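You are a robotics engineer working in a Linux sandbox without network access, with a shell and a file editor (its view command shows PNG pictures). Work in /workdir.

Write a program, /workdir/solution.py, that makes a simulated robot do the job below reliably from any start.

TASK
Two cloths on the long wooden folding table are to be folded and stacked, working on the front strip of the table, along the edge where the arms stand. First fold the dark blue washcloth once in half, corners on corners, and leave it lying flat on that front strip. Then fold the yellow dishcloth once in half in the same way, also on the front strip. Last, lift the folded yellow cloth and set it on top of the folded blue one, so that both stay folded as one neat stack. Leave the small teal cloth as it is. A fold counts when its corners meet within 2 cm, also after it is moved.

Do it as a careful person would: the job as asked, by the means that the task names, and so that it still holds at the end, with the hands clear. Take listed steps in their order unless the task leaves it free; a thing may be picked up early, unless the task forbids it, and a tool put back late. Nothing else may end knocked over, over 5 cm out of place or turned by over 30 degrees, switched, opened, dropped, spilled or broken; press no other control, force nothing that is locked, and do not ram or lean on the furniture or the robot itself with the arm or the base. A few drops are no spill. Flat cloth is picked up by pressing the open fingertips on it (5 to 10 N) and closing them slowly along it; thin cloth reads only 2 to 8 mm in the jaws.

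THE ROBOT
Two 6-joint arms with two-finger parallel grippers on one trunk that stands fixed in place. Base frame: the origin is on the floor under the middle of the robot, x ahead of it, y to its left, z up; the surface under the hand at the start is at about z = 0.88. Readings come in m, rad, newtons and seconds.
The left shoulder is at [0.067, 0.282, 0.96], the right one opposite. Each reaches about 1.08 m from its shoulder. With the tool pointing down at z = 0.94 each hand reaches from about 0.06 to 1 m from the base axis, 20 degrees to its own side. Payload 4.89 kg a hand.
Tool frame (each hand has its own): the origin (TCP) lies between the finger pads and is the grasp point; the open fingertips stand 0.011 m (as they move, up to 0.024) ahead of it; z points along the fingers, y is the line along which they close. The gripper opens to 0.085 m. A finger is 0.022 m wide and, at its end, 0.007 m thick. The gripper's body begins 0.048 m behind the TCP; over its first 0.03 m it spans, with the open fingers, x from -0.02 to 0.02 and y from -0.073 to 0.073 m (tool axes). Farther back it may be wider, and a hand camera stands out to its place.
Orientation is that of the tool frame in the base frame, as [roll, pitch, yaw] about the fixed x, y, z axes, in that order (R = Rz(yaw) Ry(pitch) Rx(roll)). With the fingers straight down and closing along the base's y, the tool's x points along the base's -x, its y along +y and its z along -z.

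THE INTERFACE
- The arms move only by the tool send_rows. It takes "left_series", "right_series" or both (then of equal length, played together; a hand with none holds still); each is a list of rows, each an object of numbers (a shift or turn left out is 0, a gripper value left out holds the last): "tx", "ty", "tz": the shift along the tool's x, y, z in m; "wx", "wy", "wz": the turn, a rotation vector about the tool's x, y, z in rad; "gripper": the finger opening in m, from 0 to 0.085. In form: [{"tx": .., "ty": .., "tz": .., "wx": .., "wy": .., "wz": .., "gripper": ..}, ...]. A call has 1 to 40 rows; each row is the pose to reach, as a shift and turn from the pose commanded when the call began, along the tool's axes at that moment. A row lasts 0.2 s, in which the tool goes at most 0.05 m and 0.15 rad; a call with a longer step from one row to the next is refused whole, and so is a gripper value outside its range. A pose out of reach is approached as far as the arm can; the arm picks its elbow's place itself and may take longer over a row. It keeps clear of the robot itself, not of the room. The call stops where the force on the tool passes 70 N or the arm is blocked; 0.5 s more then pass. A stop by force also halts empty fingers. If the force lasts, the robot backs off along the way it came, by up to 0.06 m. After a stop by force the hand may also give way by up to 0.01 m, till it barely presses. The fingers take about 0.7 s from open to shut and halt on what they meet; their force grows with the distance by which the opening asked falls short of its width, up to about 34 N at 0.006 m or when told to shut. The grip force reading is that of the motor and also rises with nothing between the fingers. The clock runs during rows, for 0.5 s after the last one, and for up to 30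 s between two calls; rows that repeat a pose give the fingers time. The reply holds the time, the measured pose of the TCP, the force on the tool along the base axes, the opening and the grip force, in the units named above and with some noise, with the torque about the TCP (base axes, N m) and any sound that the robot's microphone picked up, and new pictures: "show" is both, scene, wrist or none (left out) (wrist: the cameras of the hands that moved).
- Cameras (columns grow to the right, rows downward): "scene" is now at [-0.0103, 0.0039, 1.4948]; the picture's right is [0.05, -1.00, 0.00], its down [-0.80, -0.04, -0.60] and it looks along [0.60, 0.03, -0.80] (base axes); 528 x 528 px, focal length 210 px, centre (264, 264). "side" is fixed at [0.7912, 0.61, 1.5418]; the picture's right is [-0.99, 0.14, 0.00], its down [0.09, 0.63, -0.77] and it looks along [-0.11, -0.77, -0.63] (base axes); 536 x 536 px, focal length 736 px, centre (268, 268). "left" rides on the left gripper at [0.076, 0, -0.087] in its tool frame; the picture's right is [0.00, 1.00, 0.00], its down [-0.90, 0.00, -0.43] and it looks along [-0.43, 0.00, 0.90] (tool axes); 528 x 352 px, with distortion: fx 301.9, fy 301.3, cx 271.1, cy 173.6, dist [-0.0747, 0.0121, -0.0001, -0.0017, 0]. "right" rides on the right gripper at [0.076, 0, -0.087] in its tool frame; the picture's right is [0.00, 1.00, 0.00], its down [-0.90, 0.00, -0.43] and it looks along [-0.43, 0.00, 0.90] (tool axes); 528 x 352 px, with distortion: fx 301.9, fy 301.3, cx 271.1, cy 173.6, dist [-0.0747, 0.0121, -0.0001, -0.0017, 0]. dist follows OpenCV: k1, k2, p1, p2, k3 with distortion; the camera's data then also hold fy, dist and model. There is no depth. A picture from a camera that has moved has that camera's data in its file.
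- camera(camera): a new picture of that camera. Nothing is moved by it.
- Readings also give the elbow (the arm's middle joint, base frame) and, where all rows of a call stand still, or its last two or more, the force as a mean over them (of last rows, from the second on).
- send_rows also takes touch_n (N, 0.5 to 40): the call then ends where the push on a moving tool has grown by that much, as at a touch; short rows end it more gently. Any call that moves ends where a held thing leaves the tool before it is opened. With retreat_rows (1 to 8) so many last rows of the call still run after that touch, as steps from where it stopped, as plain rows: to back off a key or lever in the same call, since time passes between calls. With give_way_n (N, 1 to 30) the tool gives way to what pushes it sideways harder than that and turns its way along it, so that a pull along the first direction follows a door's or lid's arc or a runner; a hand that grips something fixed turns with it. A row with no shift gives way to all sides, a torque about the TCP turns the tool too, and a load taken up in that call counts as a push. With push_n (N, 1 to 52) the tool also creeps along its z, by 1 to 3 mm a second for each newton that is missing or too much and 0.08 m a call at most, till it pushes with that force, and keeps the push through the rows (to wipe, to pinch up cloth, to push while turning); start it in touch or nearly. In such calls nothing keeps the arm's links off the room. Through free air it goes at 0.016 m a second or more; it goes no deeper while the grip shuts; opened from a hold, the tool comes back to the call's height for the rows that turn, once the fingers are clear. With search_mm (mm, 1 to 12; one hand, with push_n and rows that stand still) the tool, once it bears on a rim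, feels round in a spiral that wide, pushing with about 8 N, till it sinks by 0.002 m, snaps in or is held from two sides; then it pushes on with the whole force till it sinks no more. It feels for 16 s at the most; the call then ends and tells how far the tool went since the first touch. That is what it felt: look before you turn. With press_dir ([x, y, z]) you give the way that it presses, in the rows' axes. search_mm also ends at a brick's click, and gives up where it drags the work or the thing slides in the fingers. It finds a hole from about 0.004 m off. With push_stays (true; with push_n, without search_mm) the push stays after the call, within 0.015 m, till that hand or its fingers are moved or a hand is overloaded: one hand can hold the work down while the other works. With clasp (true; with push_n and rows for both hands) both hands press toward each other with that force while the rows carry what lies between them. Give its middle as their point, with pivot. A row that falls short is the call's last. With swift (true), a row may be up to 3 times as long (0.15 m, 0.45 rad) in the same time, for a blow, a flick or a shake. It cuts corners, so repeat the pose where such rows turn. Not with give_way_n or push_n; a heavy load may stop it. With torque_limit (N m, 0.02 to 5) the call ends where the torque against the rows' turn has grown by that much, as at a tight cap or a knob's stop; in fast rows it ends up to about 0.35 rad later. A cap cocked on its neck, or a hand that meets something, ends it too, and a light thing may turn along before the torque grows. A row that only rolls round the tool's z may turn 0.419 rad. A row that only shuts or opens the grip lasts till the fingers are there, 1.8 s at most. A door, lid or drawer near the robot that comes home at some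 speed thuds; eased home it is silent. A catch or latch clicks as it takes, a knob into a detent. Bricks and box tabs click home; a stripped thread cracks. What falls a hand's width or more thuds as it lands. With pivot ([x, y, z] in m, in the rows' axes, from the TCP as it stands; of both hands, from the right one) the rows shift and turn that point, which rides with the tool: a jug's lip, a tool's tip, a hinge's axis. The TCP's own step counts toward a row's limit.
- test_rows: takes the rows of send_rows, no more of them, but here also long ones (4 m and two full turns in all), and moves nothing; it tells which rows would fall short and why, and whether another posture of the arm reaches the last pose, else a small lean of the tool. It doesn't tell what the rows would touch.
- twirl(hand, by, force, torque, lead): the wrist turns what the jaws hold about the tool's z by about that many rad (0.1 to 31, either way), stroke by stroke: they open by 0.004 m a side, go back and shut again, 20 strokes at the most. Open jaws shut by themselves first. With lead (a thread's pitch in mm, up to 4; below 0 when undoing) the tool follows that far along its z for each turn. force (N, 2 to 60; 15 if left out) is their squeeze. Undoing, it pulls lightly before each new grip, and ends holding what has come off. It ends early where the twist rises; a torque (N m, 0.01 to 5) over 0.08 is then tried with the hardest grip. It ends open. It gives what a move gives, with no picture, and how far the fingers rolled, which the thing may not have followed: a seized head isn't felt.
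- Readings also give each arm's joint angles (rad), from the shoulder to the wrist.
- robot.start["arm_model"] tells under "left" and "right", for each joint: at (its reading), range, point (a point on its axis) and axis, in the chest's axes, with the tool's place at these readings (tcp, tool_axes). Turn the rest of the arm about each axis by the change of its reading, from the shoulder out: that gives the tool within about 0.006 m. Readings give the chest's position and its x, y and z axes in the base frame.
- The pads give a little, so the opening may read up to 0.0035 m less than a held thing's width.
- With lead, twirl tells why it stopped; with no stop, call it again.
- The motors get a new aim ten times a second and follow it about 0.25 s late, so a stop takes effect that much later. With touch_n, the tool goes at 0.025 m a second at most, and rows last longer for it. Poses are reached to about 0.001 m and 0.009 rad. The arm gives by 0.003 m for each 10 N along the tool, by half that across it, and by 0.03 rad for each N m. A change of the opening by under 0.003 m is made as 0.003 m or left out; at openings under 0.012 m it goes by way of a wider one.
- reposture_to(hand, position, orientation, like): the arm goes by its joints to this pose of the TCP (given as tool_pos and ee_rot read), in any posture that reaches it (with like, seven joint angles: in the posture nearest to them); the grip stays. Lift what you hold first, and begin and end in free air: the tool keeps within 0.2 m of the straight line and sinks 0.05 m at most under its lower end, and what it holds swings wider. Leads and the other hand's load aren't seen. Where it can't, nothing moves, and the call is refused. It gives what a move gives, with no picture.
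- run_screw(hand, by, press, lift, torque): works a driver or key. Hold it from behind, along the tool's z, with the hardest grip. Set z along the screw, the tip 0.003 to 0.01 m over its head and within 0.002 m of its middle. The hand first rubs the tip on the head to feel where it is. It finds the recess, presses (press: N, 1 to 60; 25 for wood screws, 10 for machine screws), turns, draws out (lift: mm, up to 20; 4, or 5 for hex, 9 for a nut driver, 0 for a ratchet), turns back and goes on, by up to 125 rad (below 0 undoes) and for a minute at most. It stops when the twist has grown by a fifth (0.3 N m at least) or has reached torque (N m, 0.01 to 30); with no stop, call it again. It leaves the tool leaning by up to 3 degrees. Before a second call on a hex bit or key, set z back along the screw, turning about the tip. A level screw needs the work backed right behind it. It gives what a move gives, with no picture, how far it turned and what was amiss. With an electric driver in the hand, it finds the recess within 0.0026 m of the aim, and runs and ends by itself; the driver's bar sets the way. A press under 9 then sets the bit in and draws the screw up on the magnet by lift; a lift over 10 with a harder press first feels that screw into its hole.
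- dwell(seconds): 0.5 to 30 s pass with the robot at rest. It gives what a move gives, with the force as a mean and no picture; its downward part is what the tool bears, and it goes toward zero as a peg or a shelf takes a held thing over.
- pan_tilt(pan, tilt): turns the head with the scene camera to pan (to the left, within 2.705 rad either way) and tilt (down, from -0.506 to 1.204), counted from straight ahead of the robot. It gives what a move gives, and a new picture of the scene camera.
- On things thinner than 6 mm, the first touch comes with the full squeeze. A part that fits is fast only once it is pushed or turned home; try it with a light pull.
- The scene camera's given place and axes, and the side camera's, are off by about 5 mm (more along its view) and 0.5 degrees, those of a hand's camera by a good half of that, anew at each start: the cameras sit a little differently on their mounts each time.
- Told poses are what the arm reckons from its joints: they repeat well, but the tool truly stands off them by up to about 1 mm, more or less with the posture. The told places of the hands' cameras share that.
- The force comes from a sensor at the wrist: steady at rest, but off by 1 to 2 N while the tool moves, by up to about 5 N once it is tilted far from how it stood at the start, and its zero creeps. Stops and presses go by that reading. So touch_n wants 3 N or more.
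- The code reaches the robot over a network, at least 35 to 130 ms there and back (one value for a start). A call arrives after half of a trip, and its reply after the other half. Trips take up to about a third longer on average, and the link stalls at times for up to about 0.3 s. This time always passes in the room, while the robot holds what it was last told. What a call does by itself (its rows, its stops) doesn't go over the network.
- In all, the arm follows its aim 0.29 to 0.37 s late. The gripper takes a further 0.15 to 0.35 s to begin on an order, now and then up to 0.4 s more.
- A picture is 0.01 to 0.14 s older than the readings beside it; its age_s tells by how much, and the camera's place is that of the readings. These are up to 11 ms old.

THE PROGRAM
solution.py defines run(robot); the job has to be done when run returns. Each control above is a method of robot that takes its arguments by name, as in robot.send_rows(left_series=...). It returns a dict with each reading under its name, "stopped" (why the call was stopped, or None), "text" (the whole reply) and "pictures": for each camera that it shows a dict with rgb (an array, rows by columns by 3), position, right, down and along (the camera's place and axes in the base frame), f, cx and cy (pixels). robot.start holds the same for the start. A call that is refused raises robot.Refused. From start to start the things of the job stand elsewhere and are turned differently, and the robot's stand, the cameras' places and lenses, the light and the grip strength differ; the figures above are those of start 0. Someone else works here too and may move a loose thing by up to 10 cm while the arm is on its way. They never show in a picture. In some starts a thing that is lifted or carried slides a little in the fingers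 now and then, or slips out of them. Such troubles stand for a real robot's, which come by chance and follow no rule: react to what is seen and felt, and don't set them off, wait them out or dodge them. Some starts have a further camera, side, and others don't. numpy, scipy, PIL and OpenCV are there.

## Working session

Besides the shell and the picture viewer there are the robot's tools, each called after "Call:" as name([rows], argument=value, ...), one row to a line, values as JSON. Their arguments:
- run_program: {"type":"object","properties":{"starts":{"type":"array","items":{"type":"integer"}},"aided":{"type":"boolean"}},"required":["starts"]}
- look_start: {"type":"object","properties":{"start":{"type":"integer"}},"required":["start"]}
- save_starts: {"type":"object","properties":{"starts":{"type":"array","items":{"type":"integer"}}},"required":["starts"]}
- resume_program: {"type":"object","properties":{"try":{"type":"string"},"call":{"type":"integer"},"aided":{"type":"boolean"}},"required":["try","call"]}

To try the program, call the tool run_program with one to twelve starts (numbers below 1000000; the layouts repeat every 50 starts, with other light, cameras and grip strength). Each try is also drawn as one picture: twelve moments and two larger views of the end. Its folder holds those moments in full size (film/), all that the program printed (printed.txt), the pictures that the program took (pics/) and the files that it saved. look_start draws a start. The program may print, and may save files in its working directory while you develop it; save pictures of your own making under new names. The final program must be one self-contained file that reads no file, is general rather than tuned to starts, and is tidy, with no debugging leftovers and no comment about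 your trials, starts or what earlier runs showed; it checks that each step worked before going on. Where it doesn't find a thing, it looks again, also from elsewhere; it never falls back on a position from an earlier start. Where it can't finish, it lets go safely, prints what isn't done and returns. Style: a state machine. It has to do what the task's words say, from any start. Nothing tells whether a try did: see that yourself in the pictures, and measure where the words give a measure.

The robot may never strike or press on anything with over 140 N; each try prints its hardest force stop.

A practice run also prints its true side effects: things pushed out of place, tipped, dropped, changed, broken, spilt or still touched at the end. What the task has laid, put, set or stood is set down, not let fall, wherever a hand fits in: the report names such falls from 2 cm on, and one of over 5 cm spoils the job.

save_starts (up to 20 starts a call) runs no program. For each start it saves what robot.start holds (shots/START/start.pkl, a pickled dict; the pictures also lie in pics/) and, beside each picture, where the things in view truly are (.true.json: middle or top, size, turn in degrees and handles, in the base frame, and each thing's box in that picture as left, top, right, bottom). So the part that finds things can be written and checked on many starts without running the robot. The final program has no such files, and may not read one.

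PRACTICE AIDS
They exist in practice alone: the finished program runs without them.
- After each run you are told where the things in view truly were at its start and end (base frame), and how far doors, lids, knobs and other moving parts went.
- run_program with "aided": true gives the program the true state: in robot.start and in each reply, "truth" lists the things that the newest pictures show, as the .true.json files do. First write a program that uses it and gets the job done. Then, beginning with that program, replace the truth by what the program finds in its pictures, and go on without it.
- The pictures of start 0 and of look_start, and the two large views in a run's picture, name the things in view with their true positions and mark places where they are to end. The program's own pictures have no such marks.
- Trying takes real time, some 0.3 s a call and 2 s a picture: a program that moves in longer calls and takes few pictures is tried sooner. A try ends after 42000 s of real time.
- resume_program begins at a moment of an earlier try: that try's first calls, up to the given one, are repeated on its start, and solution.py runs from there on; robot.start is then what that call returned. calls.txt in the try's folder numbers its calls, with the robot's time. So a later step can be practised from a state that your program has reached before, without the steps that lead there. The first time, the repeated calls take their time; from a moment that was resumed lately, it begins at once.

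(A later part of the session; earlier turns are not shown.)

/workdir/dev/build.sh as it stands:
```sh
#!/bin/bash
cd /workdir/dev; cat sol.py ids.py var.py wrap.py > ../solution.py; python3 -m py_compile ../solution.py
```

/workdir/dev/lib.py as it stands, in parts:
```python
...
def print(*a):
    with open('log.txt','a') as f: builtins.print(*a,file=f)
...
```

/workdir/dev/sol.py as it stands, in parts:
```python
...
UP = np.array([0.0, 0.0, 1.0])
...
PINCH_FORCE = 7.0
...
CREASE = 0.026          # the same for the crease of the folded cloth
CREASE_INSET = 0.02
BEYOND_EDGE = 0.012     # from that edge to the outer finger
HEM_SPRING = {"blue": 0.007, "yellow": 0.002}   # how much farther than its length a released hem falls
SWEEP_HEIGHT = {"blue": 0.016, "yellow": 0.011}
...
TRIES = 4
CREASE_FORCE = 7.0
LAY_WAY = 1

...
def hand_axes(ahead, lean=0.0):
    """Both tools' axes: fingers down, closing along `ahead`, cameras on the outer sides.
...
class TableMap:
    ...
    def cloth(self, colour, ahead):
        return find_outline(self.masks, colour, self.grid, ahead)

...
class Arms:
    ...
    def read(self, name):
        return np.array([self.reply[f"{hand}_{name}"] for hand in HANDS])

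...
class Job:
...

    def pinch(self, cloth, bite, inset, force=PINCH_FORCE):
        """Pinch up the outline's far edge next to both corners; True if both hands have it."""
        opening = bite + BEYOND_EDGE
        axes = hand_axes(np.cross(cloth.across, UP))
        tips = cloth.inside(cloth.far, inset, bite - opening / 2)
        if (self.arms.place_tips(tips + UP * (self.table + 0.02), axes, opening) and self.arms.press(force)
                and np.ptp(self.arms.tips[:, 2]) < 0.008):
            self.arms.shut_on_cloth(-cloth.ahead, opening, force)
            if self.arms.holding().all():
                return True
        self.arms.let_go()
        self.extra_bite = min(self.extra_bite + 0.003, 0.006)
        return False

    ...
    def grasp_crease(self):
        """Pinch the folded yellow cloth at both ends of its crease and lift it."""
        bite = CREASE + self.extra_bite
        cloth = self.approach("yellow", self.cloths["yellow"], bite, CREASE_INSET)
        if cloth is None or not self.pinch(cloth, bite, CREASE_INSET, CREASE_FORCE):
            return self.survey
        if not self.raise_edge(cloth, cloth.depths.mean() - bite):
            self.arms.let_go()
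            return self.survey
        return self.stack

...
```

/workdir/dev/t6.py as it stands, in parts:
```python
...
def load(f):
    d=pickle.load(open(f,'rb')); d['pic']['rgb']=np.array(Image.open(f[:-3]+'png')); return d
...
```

```bash
cd /workdir/dev && python3 rep.py 012; cat ../runs/012_start56/log.txt | cut -c1-220 | tail -50
```

```text
012_start50 {'id': 3, 'SWEEP_HEIGHT': {'blue': 0.016, 'yellow': 0.013}, 'CREASE': 0.03, 'CREASE_FORCE': 9.5} off [1.8, 0.2] 
    inspect blue D [98, 96] W [192, 198] fill 0.924 area 0.52 gap [[5, 2, 8], [2, 4, 13]] [10. 14.] top 0.896
    inspect yell D [91, 96] W [167, 172] fill 0.914 area 0.523 gap [[4, 2, 11], [-10, 7, 8]] [12. 15.] top 0.893
    check_stack yell D [82, 80] W [166, 167] fill 0.9 area 0.451 gap [[11, 3, 9], [-9, 7, 8]] [15. 14.] top 0.912
     surve inspe fold:3.5/5.1>3.1/3.1 inspe surve slide surve inspe fold:3.1/2.3>2.3/2.3 inspe surve inspe grasp:4.3/5.9>3.1/3.1 stack:3.1/2.7>3.1/2.7 check
012_start51 {'id': 14, 'SWEEP_HEIGHT': {'blue': 0, 'yellow': 0.013}, 'CREASE': 0.026, 'CREASE_FORCE': 7.0} off [-1.0, 1.6] 
    inspect blue D [97, 100] W [197, 204] fill 0.922 area 0.531 gap [[-1, 0, 13], [-2, 0, 13]] [13. 13.] top 0.896
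    inspect yell D [92, 94] W [172, 177] fill 0.906 area 0.526 gap [[1, 0, 9], [-1, 4, 8]] [9. 9.] top 0.892
    check_stack yell D [76, 83] W [172, 174] fill 0.888 area 0.453 gap [[6, -4, 10], [8, 0, 11]] [12. 14.] top 0.909
     surve inspe fold:4.0/5.3>3.5/4.8 inspe surve slide surve inspe fold:2.0/2.0>2.0/2.0 inspe surve inspe grasp:4.0/5.9>4.0/2.4 stack:4.0/2.4>3.5/2.4 check
012_start52 {'id': 6, 'SWEEP_HEIGHT': {'blue': 0.016, 'yellow': 0.013}, 'CREASE': 0.026, 'CREASE_FORCE': 7.0} off [0.8, -1.2] 
    inspect blue D [98, 98] W [196, 204] fill 0.934 area 0.531 gap [[-1, 2, 7], [-4, 3, 13]] [ 7. 14.] top 0.896
    inspect yell D [95, 89] W [172, 177] fill 0.916 area 0.512 gap [[12, -2, 11], [6, 3, 10]] [16. 12.] top 0.892
    check_stack yell D [86, 80] W [171, 176] fill 0.923 area 0.458 gap [[14, 0, 10], [9, 3, 8]] [17. 12.] top 0.91
     surve inspe fold:2.9/3.5>2.9/3.5 inspe surve slide surve inspe fold:1.9/1.9>1.9/1.9 inspe surve inspe grasp:3.5/6.4>3.5/2.9 stack:3.5/2.9>3.5/2.9 check
012_start53 {'id': 3, 'SWEEP_HEIGHT': {'blue': 0, 'yellow': 0.013}, 'CREASE': 0.03, 'CREASE_FORCE': 9.5} off [2.2, 1.2] 
    inspect blue D [100, 101] W [189, 196] fill 0.934 area 0.536 gap [[-3, 2, 12], [-9, 3, 11]] [13. 15.] top 0.895
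    inspect yell D [93, 93] W [165, 169] fill 0.915 area 0.508 gap [[11, 4, 10], [-2, 8, 8]] [15. 11.] top 0.895
    check_stack yell D [88, 77] W [165, 161] fill 0.913 area 0.444 gap [[16, 8, 8], [-2, 11, 7]] [20. 13.] top 0.913
     surve inspe fold:5.1/5.4>4.8/3.7 inspe surve slide surve inspe fold:2.0/2.4>2.0/2.4 inspe surve inspe grasp:5.1/6.5>2.4/2.7 stack:2.4/2.7>2.4/2.7 check
012_start54 {'id': 0, 'SWEEP_HEIGHT': {'blue': 0, 'yellow': 0.011}, 'CREASE': 0.026, 'CREASE_FORCE': 7.0} off [0.0, 0.8] 
    inspect blue D [96, 97] W [195, 201] fill 0.927 area 0.524 gap [[5, 1, 8], [2, 2, 13]] [ 9. 13.] top 0.896
    inspect yell D [89, 96] W [170, 175] fill 0.9 area 0.523 gap [[0, 0, 9], [-9, 5, 9]] [ 9. 14.] top 0.893
    check_stack yell D [84, 83] W [169, 173] fill 0.889 area 0.477 gap [[-4, -1, 8], [-6, 3, 11]] [ 9. 13.] top 0.911
     surve inspe fold:4.7/5.2>2.3/4.7 inspe surve slide surve inspe fold:2.1/2.9>2.1/2.9 inspe surve inspe grasp:2.9/3.1>2.9/3.1 stack:2.9/3.1>2.9/3.1 check
012_start55 {'id': 16, 'SWEEP_HEIGHT': {'blue': 0, 'yellow': 0.011}, 'CREASE': 0.03, 'CREASE_FORCE': 9.5} off [3.8, 0.2] 
    inspect blue D [96, 99] W [192, 200] fill 0.934 area 0.529 gap [[1, 1, 8], [-4, 2, 12]] [ 8. 13.] top 0.895
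    inspect yell D [92, 93] W [169, 175] fill 0.917 area 0.521 gap [[6, 0, 11], [2, 3, 10]] [13. 11.] top 0.892
    check_stack yell D [82, 80] W [168, 171] fill 0.909 area 0.452 gap [[10, 2, 12], [2, 4, 9]] [16. 10.] top 0.909
     surve inspe fold:3.2/5.1>2.9/5.1 inspe surve slide surve inspe fold:3.8/1.9>1.9/1.9 inspe surve inspe grasp:4.5/3.5>3.8/3.2 stack:3.8/3.2>3.5/3.2 check
012_start56 {'id': 16, 'SWEEP_HEIGHT': {'blue': 0, 'yellow': 0.013}, 'CREASE': 0.026, 'CREASE_FORCE': 7.0} off [-0.2, 2.2] 
    inspect blue D [98, 100] W [193, 200] fill 0.936 area 0.53 gap [[1, 1, 12], [-5, 2, 13]] [12. 14.] top 0.896
    inspect yell D [90, 97] W [167, 172] fill 0.914 area 0.523 gap [[3, 1, 10], [-10, 5, 6]] [10. 13.] top 0.893
    check_stack yell D [78, 96] W [168, 172] fill 0.881 area 0.469 gap [[0, -10, 9], [16, -9, 9]] [13. 20.] top 0.91
     surve inspe fold:5.3/4.1>4.8/4.1 inspe surve slide surve inspe fold:3.1/1.7>1.9/1.7 inspe surve inspe grasp:3.6/2.9>3.6/2.4 stack:3.6/2.4>3.1/2.4 check
012_start57 {'id': 18, 'SWEEP_HEIGHT': {'blue': 0, 'yellow': 0.013}, 'CREASE': 0.03, 'CREASE_FORCE': 9.5} off [2.4, 0.2] 
    inspect blue D [96, 100] W [188, 196] fill 0.919 area 0.528 gap [[0, 2, 8], [-4, 4, 13]] [ 8. 14.] top 0.896
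    inspect yell D [89, 93] W [165, 171] fill 0.891 area 0.523 gap [[4, 1, 10], [0, 4, 9]] [11. 10.] top 0.892
    check_stack yell D [75, 79] W [163, 165] fill 0.864 area 0.439 gap [[4, 1, 11], [0, 5, 9]] [12. 10.] top 0.914
     surve inspe fold:2.9/4.5>2.4/4.0 inspe surve slide surve inspe fold:1.9/1.9>1.9/1.9 inspe surve inspe grasp:4.0/6.7>3.5/6.4 stack:3.5/6.1>3.5/2.9 check
   [37.8] push [550, 219, 1140] Fz=0.0 g=0.0 gf=34.1 | [572, -263, 892] Fz=2.2 g=85.2 gf=0.2 
   [39.5] push [550, 219, 1140] Fz=0.0 g=0.0 gf=33.6 | [572, -263, 892] Fz=5.1 g=85.7 gf=0.9 
   [40.7] push [550, 219, 1140] Fz=0.0 g=0.0 gf=34.1 | [553, -263, 892] Fz=4.3 g=85.7 gf=0.8 
STATE survey ['fold yellow']
   [42.0] move [550, 219, 1140] Fz=-0.3 g=0.0 gf=34.2 | [552, -263, 989] Fz=-0.4 g=85.2 gf=0.0 
   [43.6] move [550, 220, 1140] Fz=-0.1 g=0.0 gf=33.7 | [550, -220, 1140] Fz=-0.3 g=85.2 gf=0.1 
STATE inspect ['fold yellow']
   [47.6] move [559, -196, 1050] Fz=0.0 g=0.0 gf=33.7 | [547, -332, 1050] Fz=0.0 g=0.0 gf=33.6 
NOTE {'what': 'look_at', 'state': 'inspect', 'colour': 'yellow', 'depths': [194, 196], 'widths': [167, 168], 'near': [[468, -169], [453, -335]], 'far': [[661, -187], [648, -355]], 'fill': 0.952, 'area': 0.034, 'size': 0,
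STATE fold ['fold yellow']
   [49.5] move [656, -202, 965] Fz=0.1 g=34.1 gf=0.1 | [645, -338, 965] Fz=0.6 g=34.1 gf=0.1 
NOTE {'what': 'approach', 'state': 'fold', 'colour': 'yellow', 'depths': [195, 196], 'widths': [167, 169], 'near': [[468, -169], [453, -335]], 'far': [[662, -186], [648, -355]], 'fill': 0.0, 'area': 0.0, 'size': [195, 16
   [51.3] move [656, -202, 924] Fz=-0.1 g=34.1 gf=0.0 | [645, -338, 924] Fz=-0.1 g=34.1 gf=0.1 
   [53.1] push [656, -202, 909] Fz=0.2 g=34.1 gf=0.1 | [645, -338, 910] Fz=0.9 g=34.1 gf=0.1 
   [54.8] push [655, -202, 905] Fz=7.9 g=34.3 gf=1.0 | [645, -338, 904] Fz=8.6 g=34.3 gf=1.8 
   [56.4] push [646, -202, 906] Fz=7.8 g=13.7 gf=0.0 | [636, -338, 905] Fz=5.6 g=13.7 gf=0.1 
   [58.1] push [642, -201, 906] Fz=7.6 g=3.1 gf=6.3 | [632, -336, 906] Fz=6.7 g=1.7 gf=42.0 
   [62.9] move [478, -185, 915] Fz=-0.3 g=1.9 gf=41.4 | [466, -321, 916] Fz=0.3 g=1.7 gf=41.9 
   [64.7] move [478, -185, 915] Fz=0.1 g=19.9 gf=0.1 | [466, -321, 916] Fz=0.5 g=19.7 gf=0.1 
   [67.0] move [446, -183, 917] Fz=0.0 g=19.9 gf=0.1 | [434, -317, 917] Fz=-1.0 g=19.7 gf=0.0 
   [68.2] move [446, -183, 917] Fz=0.1 g=19.9 gf=0.0 | [434, -317, 917] Fz=-0.6 g=19.7 gf=0.2 
   [69.9] move [446, -182, 957] Fz=-0.7 g=19.9 gf=0.1 | [433, -318, 957] Fz=-0.1 g=19.7 gf=0.0 
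STATE inspect ['fold yellow']
   [71.5] move [515, -189, 1050] Fz=-0.1 g=0.0 gf=33.8 | [504, -324, 1051] Fz=-1.0 g=0.0 gf=33.7 
NOTE {'what': 'look_at', 'state': 'inspect', 'colour': 'yellow', 'depths': [90, 97], 'widths': [167, 172], 'near': [[468, -169], [449, -335]], 'far': [[557, -174], [546, -346]], 'fill': 0.914, 'area': 0.523, 'size': [195
STATE survey ['stack']
   [74.8] move [549, 220, 1139] Fz=-0.1 g=0.0 gf=33.0 | [550, -220, 1140] Fz=-0.5 g=0.0 gf=33.8 
STATE inspect ['stack']
   [78.8] move [510, -192, 1050] Fz=-0.3 g=0.0 gf=33.9 | [500, -326, 1050] Fz=0.0 g=0.0 gf=33.4 
NOTE {'what': 'look_at', 'state': 'inspect', 'colour': 'yellow', 'depths': [89, 97], 'widths': [168, 173], 'near': [[468, -168], [449, -335]], 'far': [[557, -174], [546, -346]], 'fill': 0.916, 'area': 0.522, 'size': [195
STATE grasp_crease ['stack']
   [80.6] move [549, -193, 965] Fz=-0.1 g=37.9 gf=0.1 | [541, -326, 964] Fz=-0.8 g=37.9 gf=0.0 
NOTE {'what': 'approach', 'state': 'grasp_crease', 'colour': 'yellow', 'depths': [90, 96], 'widths': [168, 173], 'near': [[468, -168], [449, -335]], 'far': [[558, -173], [544, -346]], 'fill': 0.0, 'area': 0.0, 'size': [1
   [82.4] move [549, -193, 923] Fz=0.3 g=37.9 gf=0.0 | [539, -326, 923] Fz=-0.1 g=37.9 gf=0.0 
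   [84.1] push [549, -193, 909] Fz=0.4 g=37.9 gf=0.1 | [539, -326, 911] Fz=0.3 g=37.9 gf=0.0 
   [85.9] push [549, -193, 905] Fz=6.7 g=37.9 gf=0.8 | [540, -326, 905] Fz=9.2 g=38.4 gf=1.4 
   [88.1] push [538, -192, 906] Fz=8.3 g=13.2 gf=0.6 | [528, -324, 906] Fz=6.4 g=10.8 gf=0.1 
   [89.9] push [533, -191, 906] Fz=7.1 g=3.6 gf=14.7 | [524, -323, 906] Fz=6.9 g=2.9 gf=10.7 
   [93.4] move [486, -187, 1030] Fz=-0.2 g=3.6 gf=15.1 | [477, -319, 1030] Fz=0.0 g=2.4 gf=10.6 
STATE stack ['stack']
   [96.2] move [527, 100, 1049] Fz=0.1 g=3.6 gf=14.9 | [530, -32, 1049] Fz=0.5 g=2.4 gf=10.6 
NOTE {'what': 'look_at', 'state': 'stack', 'colour': 'blue', 'depths': [98, 100], 'widths': [193, 200], 'near': [[472, 133], [475, -60]], 'far': [[570, 137], [576, -63]], 'fill': 0.934, 'area': 0.529, 'size': [195, 195],
   [98.5] move [435, 101, 1037] Fz=-0.1 g=3.1 gf=15.1 | [438, -32, 1038] Fz=-0.4 g=2.4 gf=10.3 
   [103.3] move [560, 104, 922] Fz=0.5 g=3.1 gf=15.2 | [564, -29, 923] Fz=-1.1 g=2.4 gf=10.8 
   [104.8] move [560, 104, 922] Fz=0.2 g=20.4 gf=0.1 | [563, -28, 923] Fz=-0.9 g=19.7 gf=0.1 
   [106.6] move [579, 105, 957] Fz=-0.4 g=20.4 gf=0.0 | [583, -28, 958] Fz=-0.6 g=19.7 gf=0.0 
STATE check_stack ['stack']
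   [108.4] move [522, 105, 1051] Fz=-0.4 g=0.0 gf=30.5 | [525, -31, 1050] Fz=-0.2 g=0.0 gf=34.2 
NOTE {'what': 'look_at', 'state': 'check_stack', 'colour': 'yellow', 'depths': [78, 96], 'widths': [168, 172], 'near': [[487, 129], [468, -38]], 'far': [[564, 121], [563, -51]], 'fill': 0.881, 'area': 0.469, 'size': [195
   [110.8] move [550, 219, 1140] Fz=0.0 g=0.0 gf=30.0 | [551, -220, 1139] Fz=-0.5 g=0.0 gf=34.2 
```

```bash
cd /workdir/dev && ls ../runs/012_start56 ../runs/012_start56/film; cat mont.py; python3 mont.py 2 1 ../runs/012_start56/v*_stack.png
```

```text
../runs/012_start56:
calls.txt
film
film.png
log.txt
pics
printed.txt
rec.pkl
solution.py
v01_scene_survey.pkl
v01_scene_survey.png
v02_left_inspect.pkl
v02_left_inspect.png
v03_right_inspect.pkl
v03_right_inspect.png
v04_left_fold.pkl
v04_left_fold.png
v05_right_fold.pkl
v05_right_fold.png
v06_left_inspect.pkl
v06_left_inspect.png
v07_right_inspect.pkl
v07_right_inspect.png
v08_scene_survey.pkl
v08_scene_survey.png
v09_scene_survey.pkl
v09_scene_survey.png
v10_left_inspect.pkl
v10_left_inspect.png
v11_right_inspect.pkl
v11_right_inspect.png
v12_left_fold.pkl
v12_left_fold.png
v13_right_fold.pkl
v13_right_fold.png
v14_left_inspect.pkl
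v14_left_inspect.png
v15_right_inspect.pkl
v15_right_inspect.png
v16_scene_survey.pkl
v16_scene_survey.png
v17_left_inspect.pkl
v17_left_inspect.png
v18_right_inspect.pkl
v18_right_inspect.png
v19_left_grasp_crease.pkl
v19_left_grasp_crease.png
v20_right_grasp_crease.pkl
v20_right_grasp_crease.png
v21_left_stack.pkl
v21_left_stack.png
v22_right_stack.pkl
v22_right_stack.png
v23_left_check_stack.pkl
v23_left_check_stack.png
v24_right_check_stack.pkl
v24_right_check_stack.png

../runs/012_start56/film:
00_0s.png
01_9s.png
02_22s.png
03_29s.png
04_40s.png
05_50s.png
06_63s.png
07_75s.png
08_81s.png
09_93s.png
10_105s.png
11_111s.png
import sys,glob
from PIL import Image, ImageDraw
cols=int(sys.argv[1]); sc=float(sys.argv[2]); fs=sys.argv[3:]
ims=[Image.open(f).convert('RGB') for f in fs]
w=int(max(m.width for m in ims)*sc); h=int(max(m.height for m in ims)*sc)
W=Image.new('RGB',(w*cols,h*((len(ims)+cols-1)//cols)))
for i,(f,m) in enumerate(zip(fs,ims)):
    m=m.resize((int(m.width*sc),int(m.height*sc)),Image.LANCZOS); ImageDraw.Draw(m).text((3,3),'/'.join(f.split('/')[-2:]),fill=(255,0,0)); W.paste(m,(i%cols*w,i//cols*h))
W.save('/tmp/m.png')
```

View /tmp/m.png

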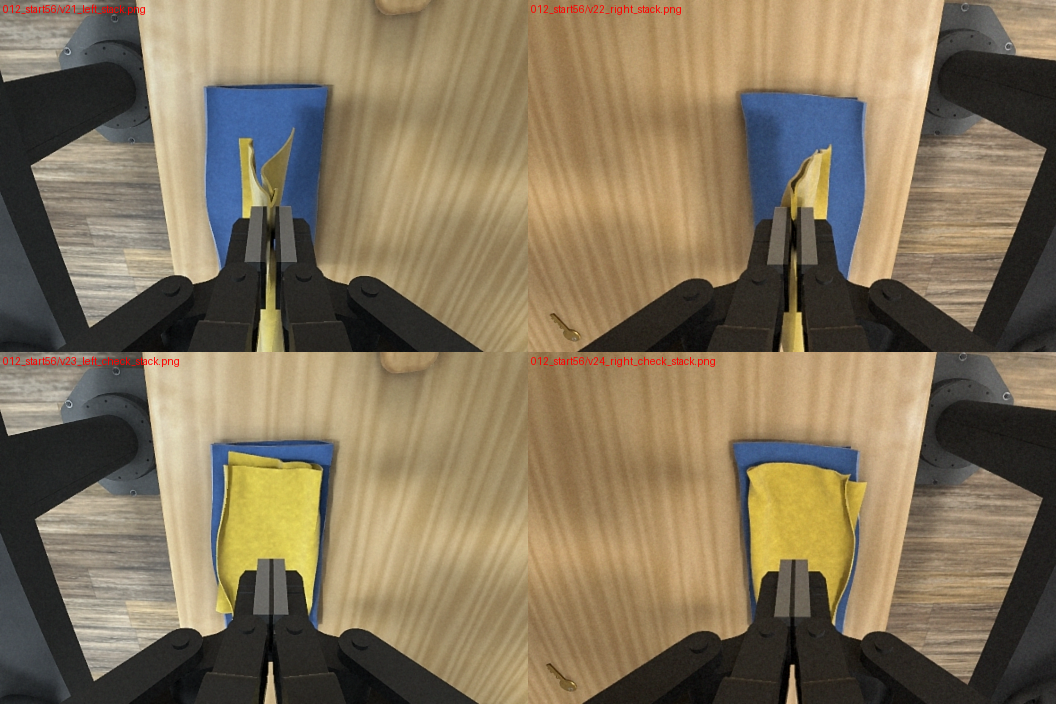

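```bash
cd /workdir/runs; for d in 008_start0 009_start58 009_start65 010_start65 011_start65 012_start50 012_start53 012_start57; do stat -c '%y %n' $d/solution.py $d/log.txt $d/film.png 2>/dev/null; done; nproc; cat 012_start56/calls.txt | tail -32 | cut -c1-120
```

```text
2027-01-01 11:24:23.422943174 +0000 008_start0/solution.py
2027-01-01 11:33:25.083347437 +0000 008_start0/log.txt
1970-01-01 00:00:00.000000000 +0000 008_start0/film.png
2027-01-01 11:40:47.087086990 +0000 009_start58/solution.py
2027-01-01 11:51:00.566540872 +0000 009_start58/log.txt
1970-01-01 00:00:00.000000000 +0000 009_start58/film.png
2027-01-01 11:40:18.583849085 +0000 009_start65/solution.py
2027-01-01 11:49:19.926683803 +0000 009_start65/log.txt
1970-01-01 00:00:00.000000000 +0000 009_start65/film.png
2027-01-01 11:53:39.712478051 +0000 010_start65/solution.py
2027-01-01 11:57:17.214580073 +0000 010_start65/log.txt
1970-01-01 00:00:00.000000000 +0000 010_start65/film.png
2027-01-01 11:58:02.447007658 +0000 011_start65/solution.py
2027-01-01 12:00:04.376434222 +0000 011_start65/log.txt
1970-01-01 00:00:00.000000000 +0000 011_start65/film.png
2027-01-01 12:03:07.748187081 +0000 012_start50/solution.py
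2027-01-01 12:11:58.704203498 +0000 012_start50/log.txt
1970-01-01 00:00:00.000000000 +0000 012_start50/film.png
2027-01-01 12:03:10.186495410 +0000 012_start53/solution.py
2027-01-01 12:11:57.465918873 +0000 012_start53/log.txt
1970-01-01 00:00:00.000000000 +0000 012_start53/film.png
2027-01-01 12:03:39.395343996 +0000 012_start57/solution.py
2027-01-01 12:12:42.792204861 +0000 012_start57/log.txt
1970-01-01 00:00:00.000000000 +0000 012_start57/film.png
2
43 64.7 s send_rows
44 67.0 s send_rows
45 68.2 s send_rows
46 69.9 s send_rows
47 71.5 s send_rows
48 71.5 s camera
49 71.7 s camera
50 74.8 s send_rows
51 74.9 s camera
52 78.8 s send_rows
53 78.9 s camera
54 79.1 s camera
55 80.6 s send_rows
56 80.7 s camera
57 80.9 s camera
58 82.4 s send_rows
59 84.1 s send_rows
60 85.9 s send_rows
61 88.1 s send_rows
62 89.9 s send_rows
63 93.4 s send_rows
64 96.2 s send_rows
65 96.2 s camera
66 96.5 s camera
67 98.5 s send_rows
68 103.3 s send_rows
69 104.8 s send_rows
70 106.6 s send_rows
71 108.4 s send_rows
72 108.5 s camera
73 108.7 s camera
74 110.8 s send_rows
```

```bash
cd /workdir/dev && python3 - <<'E'
import glob,pickle,numpy as np
np.set_printoptions(precision=1,suppress=True,linewidth=200)
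for col in('blue','yellow'):
    N=[];F=[];G=[];Z=[]
    for d in sorted(glob.glob('../runs/012*')+glob.glob('../runs/009*')):
        R=pickle.load(open(d+'/rec.pkl','rb'))
        r=[r for r in R if r.get('what')=='approach' and r['colour']==col and r['state']=='fold'][0]
        T=np.array(r['true']); N.append(np.array(r['near'])-T[[0,1],:2]); F.append(np.array(r['far'])-T[[3,2],:2]); Z.append(T[[3,2]]-T[[0,1]])
    print(col,'near err',np.mean(N,0).ravel(),np.std(N,0).ravel(),'far err',np.mean(F,0).ravel(),np.std(F,0).ravel(),'true',np.mean(Z,0).ravel())
E
python3 mont.py 2 1 ../runs/012_start56/v1[0-5]_*.png
```

```text
Traceback (most recent call last):
  File "<stdin>", line 7, in <module>
IndexError: list index out of range
```

View /tmp/m.png

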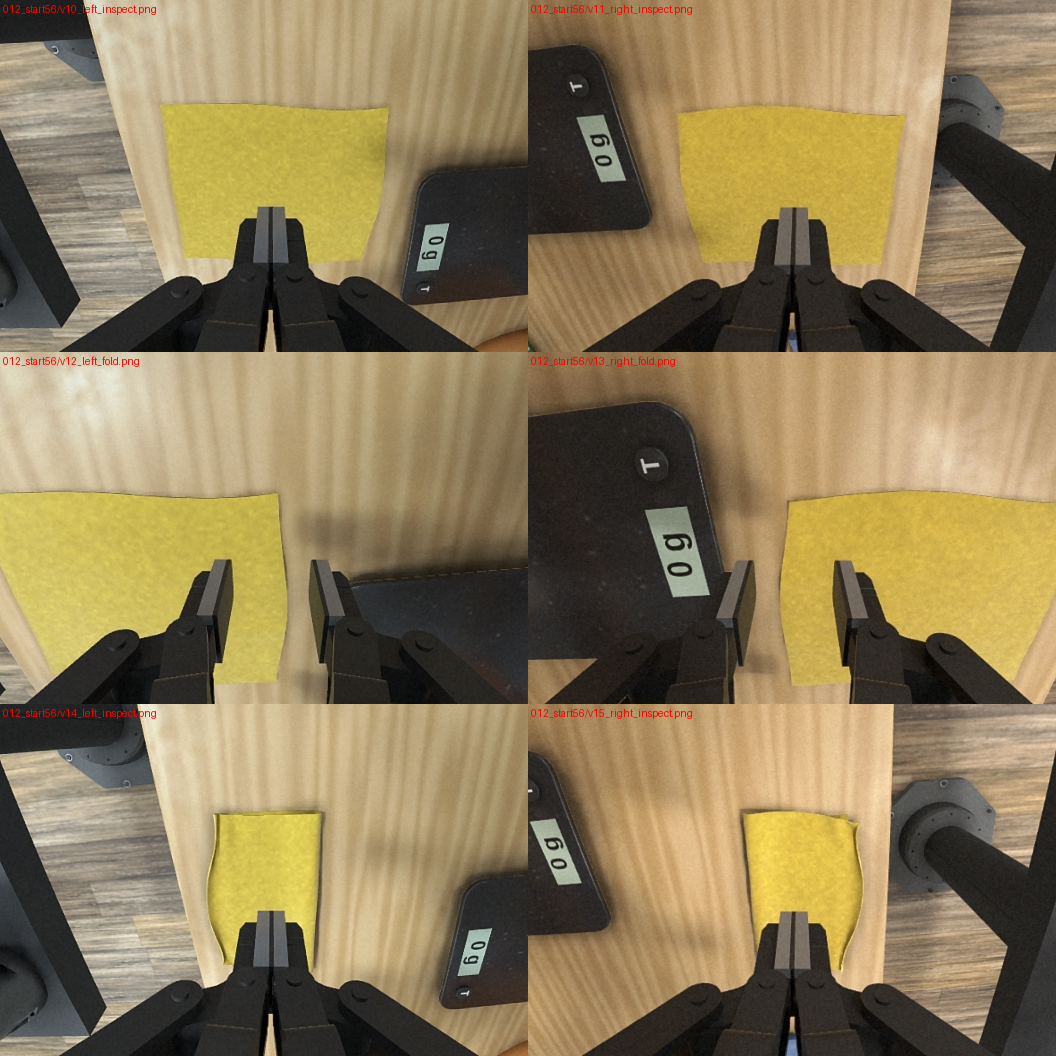

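```bash
cd /workdir/dev && python3 - <<'E'
import glob,pickle,numpy as np
np.set_printoptions(precision=1,suppress=True,linewidth=200)
for col in('blue','yellow'):
    N=[];F=[];G=[];Z=[]
    for d in sorted(glob.glob('../runs/012*')):
        R=pickle.load(open(d+'/rec.pkl','rb'))
        r=[r for r in R if r.get('what')=='approach' and r['colour']==col and r['state']=='fold'][0]
        T=np.array(r['true']); N.append(np.array(r['near'])-T[[0,1],:2]); F.append(np.array(r['far'])-T[[3,2],:2]); Z.append(T[[3,2]]-T[[0,1]])
    print(col,'near err',np.mean(N,0).ravel(),np.std(N,0).ravel(),'far err',np.mean(F,0).ravel(),np.std(F,0).ravel(),'true',np.mean(Z,0).ravel())
E
python3 - <<'E'
s=open('/workdir/dev/sol.py').read()
s=s.replace('''    def pinch(self, cloth, bite, inset, force=PINCH_FORCE):
        """Pinch up the outline's far edge next to both corners; True if both hands have it."""
        opening = bite + BEYOND_EDGE
        axes = hand_axes(np.cross(cloth.across, UP))
''','''    def pinch(self, cloth, bite, inset, lean=0.0):
        """Pinch up the outline's far edge next to both corners; True if both hands have it."""
        opening, force = bite + BEYOND_EDGE, PINCH_FORCE
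        axes = hand_axes(np.cross(cloth.across, UP), lean)
''')
s=s.replace("not self.pinch(cloth, bite, CREASE_INSET, CREASE_FORCE)","not self.pinch(cloth, bite, CREASE_INSET, CREASE_LEAN)")
s=s.replace("CREASE_FORCE = 7.0\n","")
s=s.replace("CREASE_INSET = 0.02\n","CREASE_INSET = 0.02\nCREASE_LEAN = 0.08      # brings the outer finger down to the table beside the two layers\n")
s=s.replace('"yellow": 0.002}   # how much','"yellow": 0.001}   # how much')
open('/workdir/dev/sol.py','w').write(s)
E
cat > var.py <<'E'
def pick(k,robot):
    r=np.random.default_rng(int(1e4*abs(robot.start['left_tool_pos'][0])+1e7*abs(robot.start['right_tool_pos'][1])))
    return dict(CREASE_LEAN=[0.07,0.14][int(r.integers(2))])
E
./build.sh
```

```text
blue near err [ 4.1 -1.1  2.6  2.6] [1.5 2.1 1.9 2.1] far err [-0.4 -2.4 -1.1 -0.2] [1.  2.5 1.3 1.9] true [199.   7.   1. 199.   8.   1.]
yellow near err [3.1 0.6 2.5 0.5] [1.6 2.1 1.4 2.6] far err [ 1.2 -0.6  0.5 -1.8] [1.2 2.2 1.3 2.4] true [194.9 -17.1   0.  194.9 -17.1   2. ]
```

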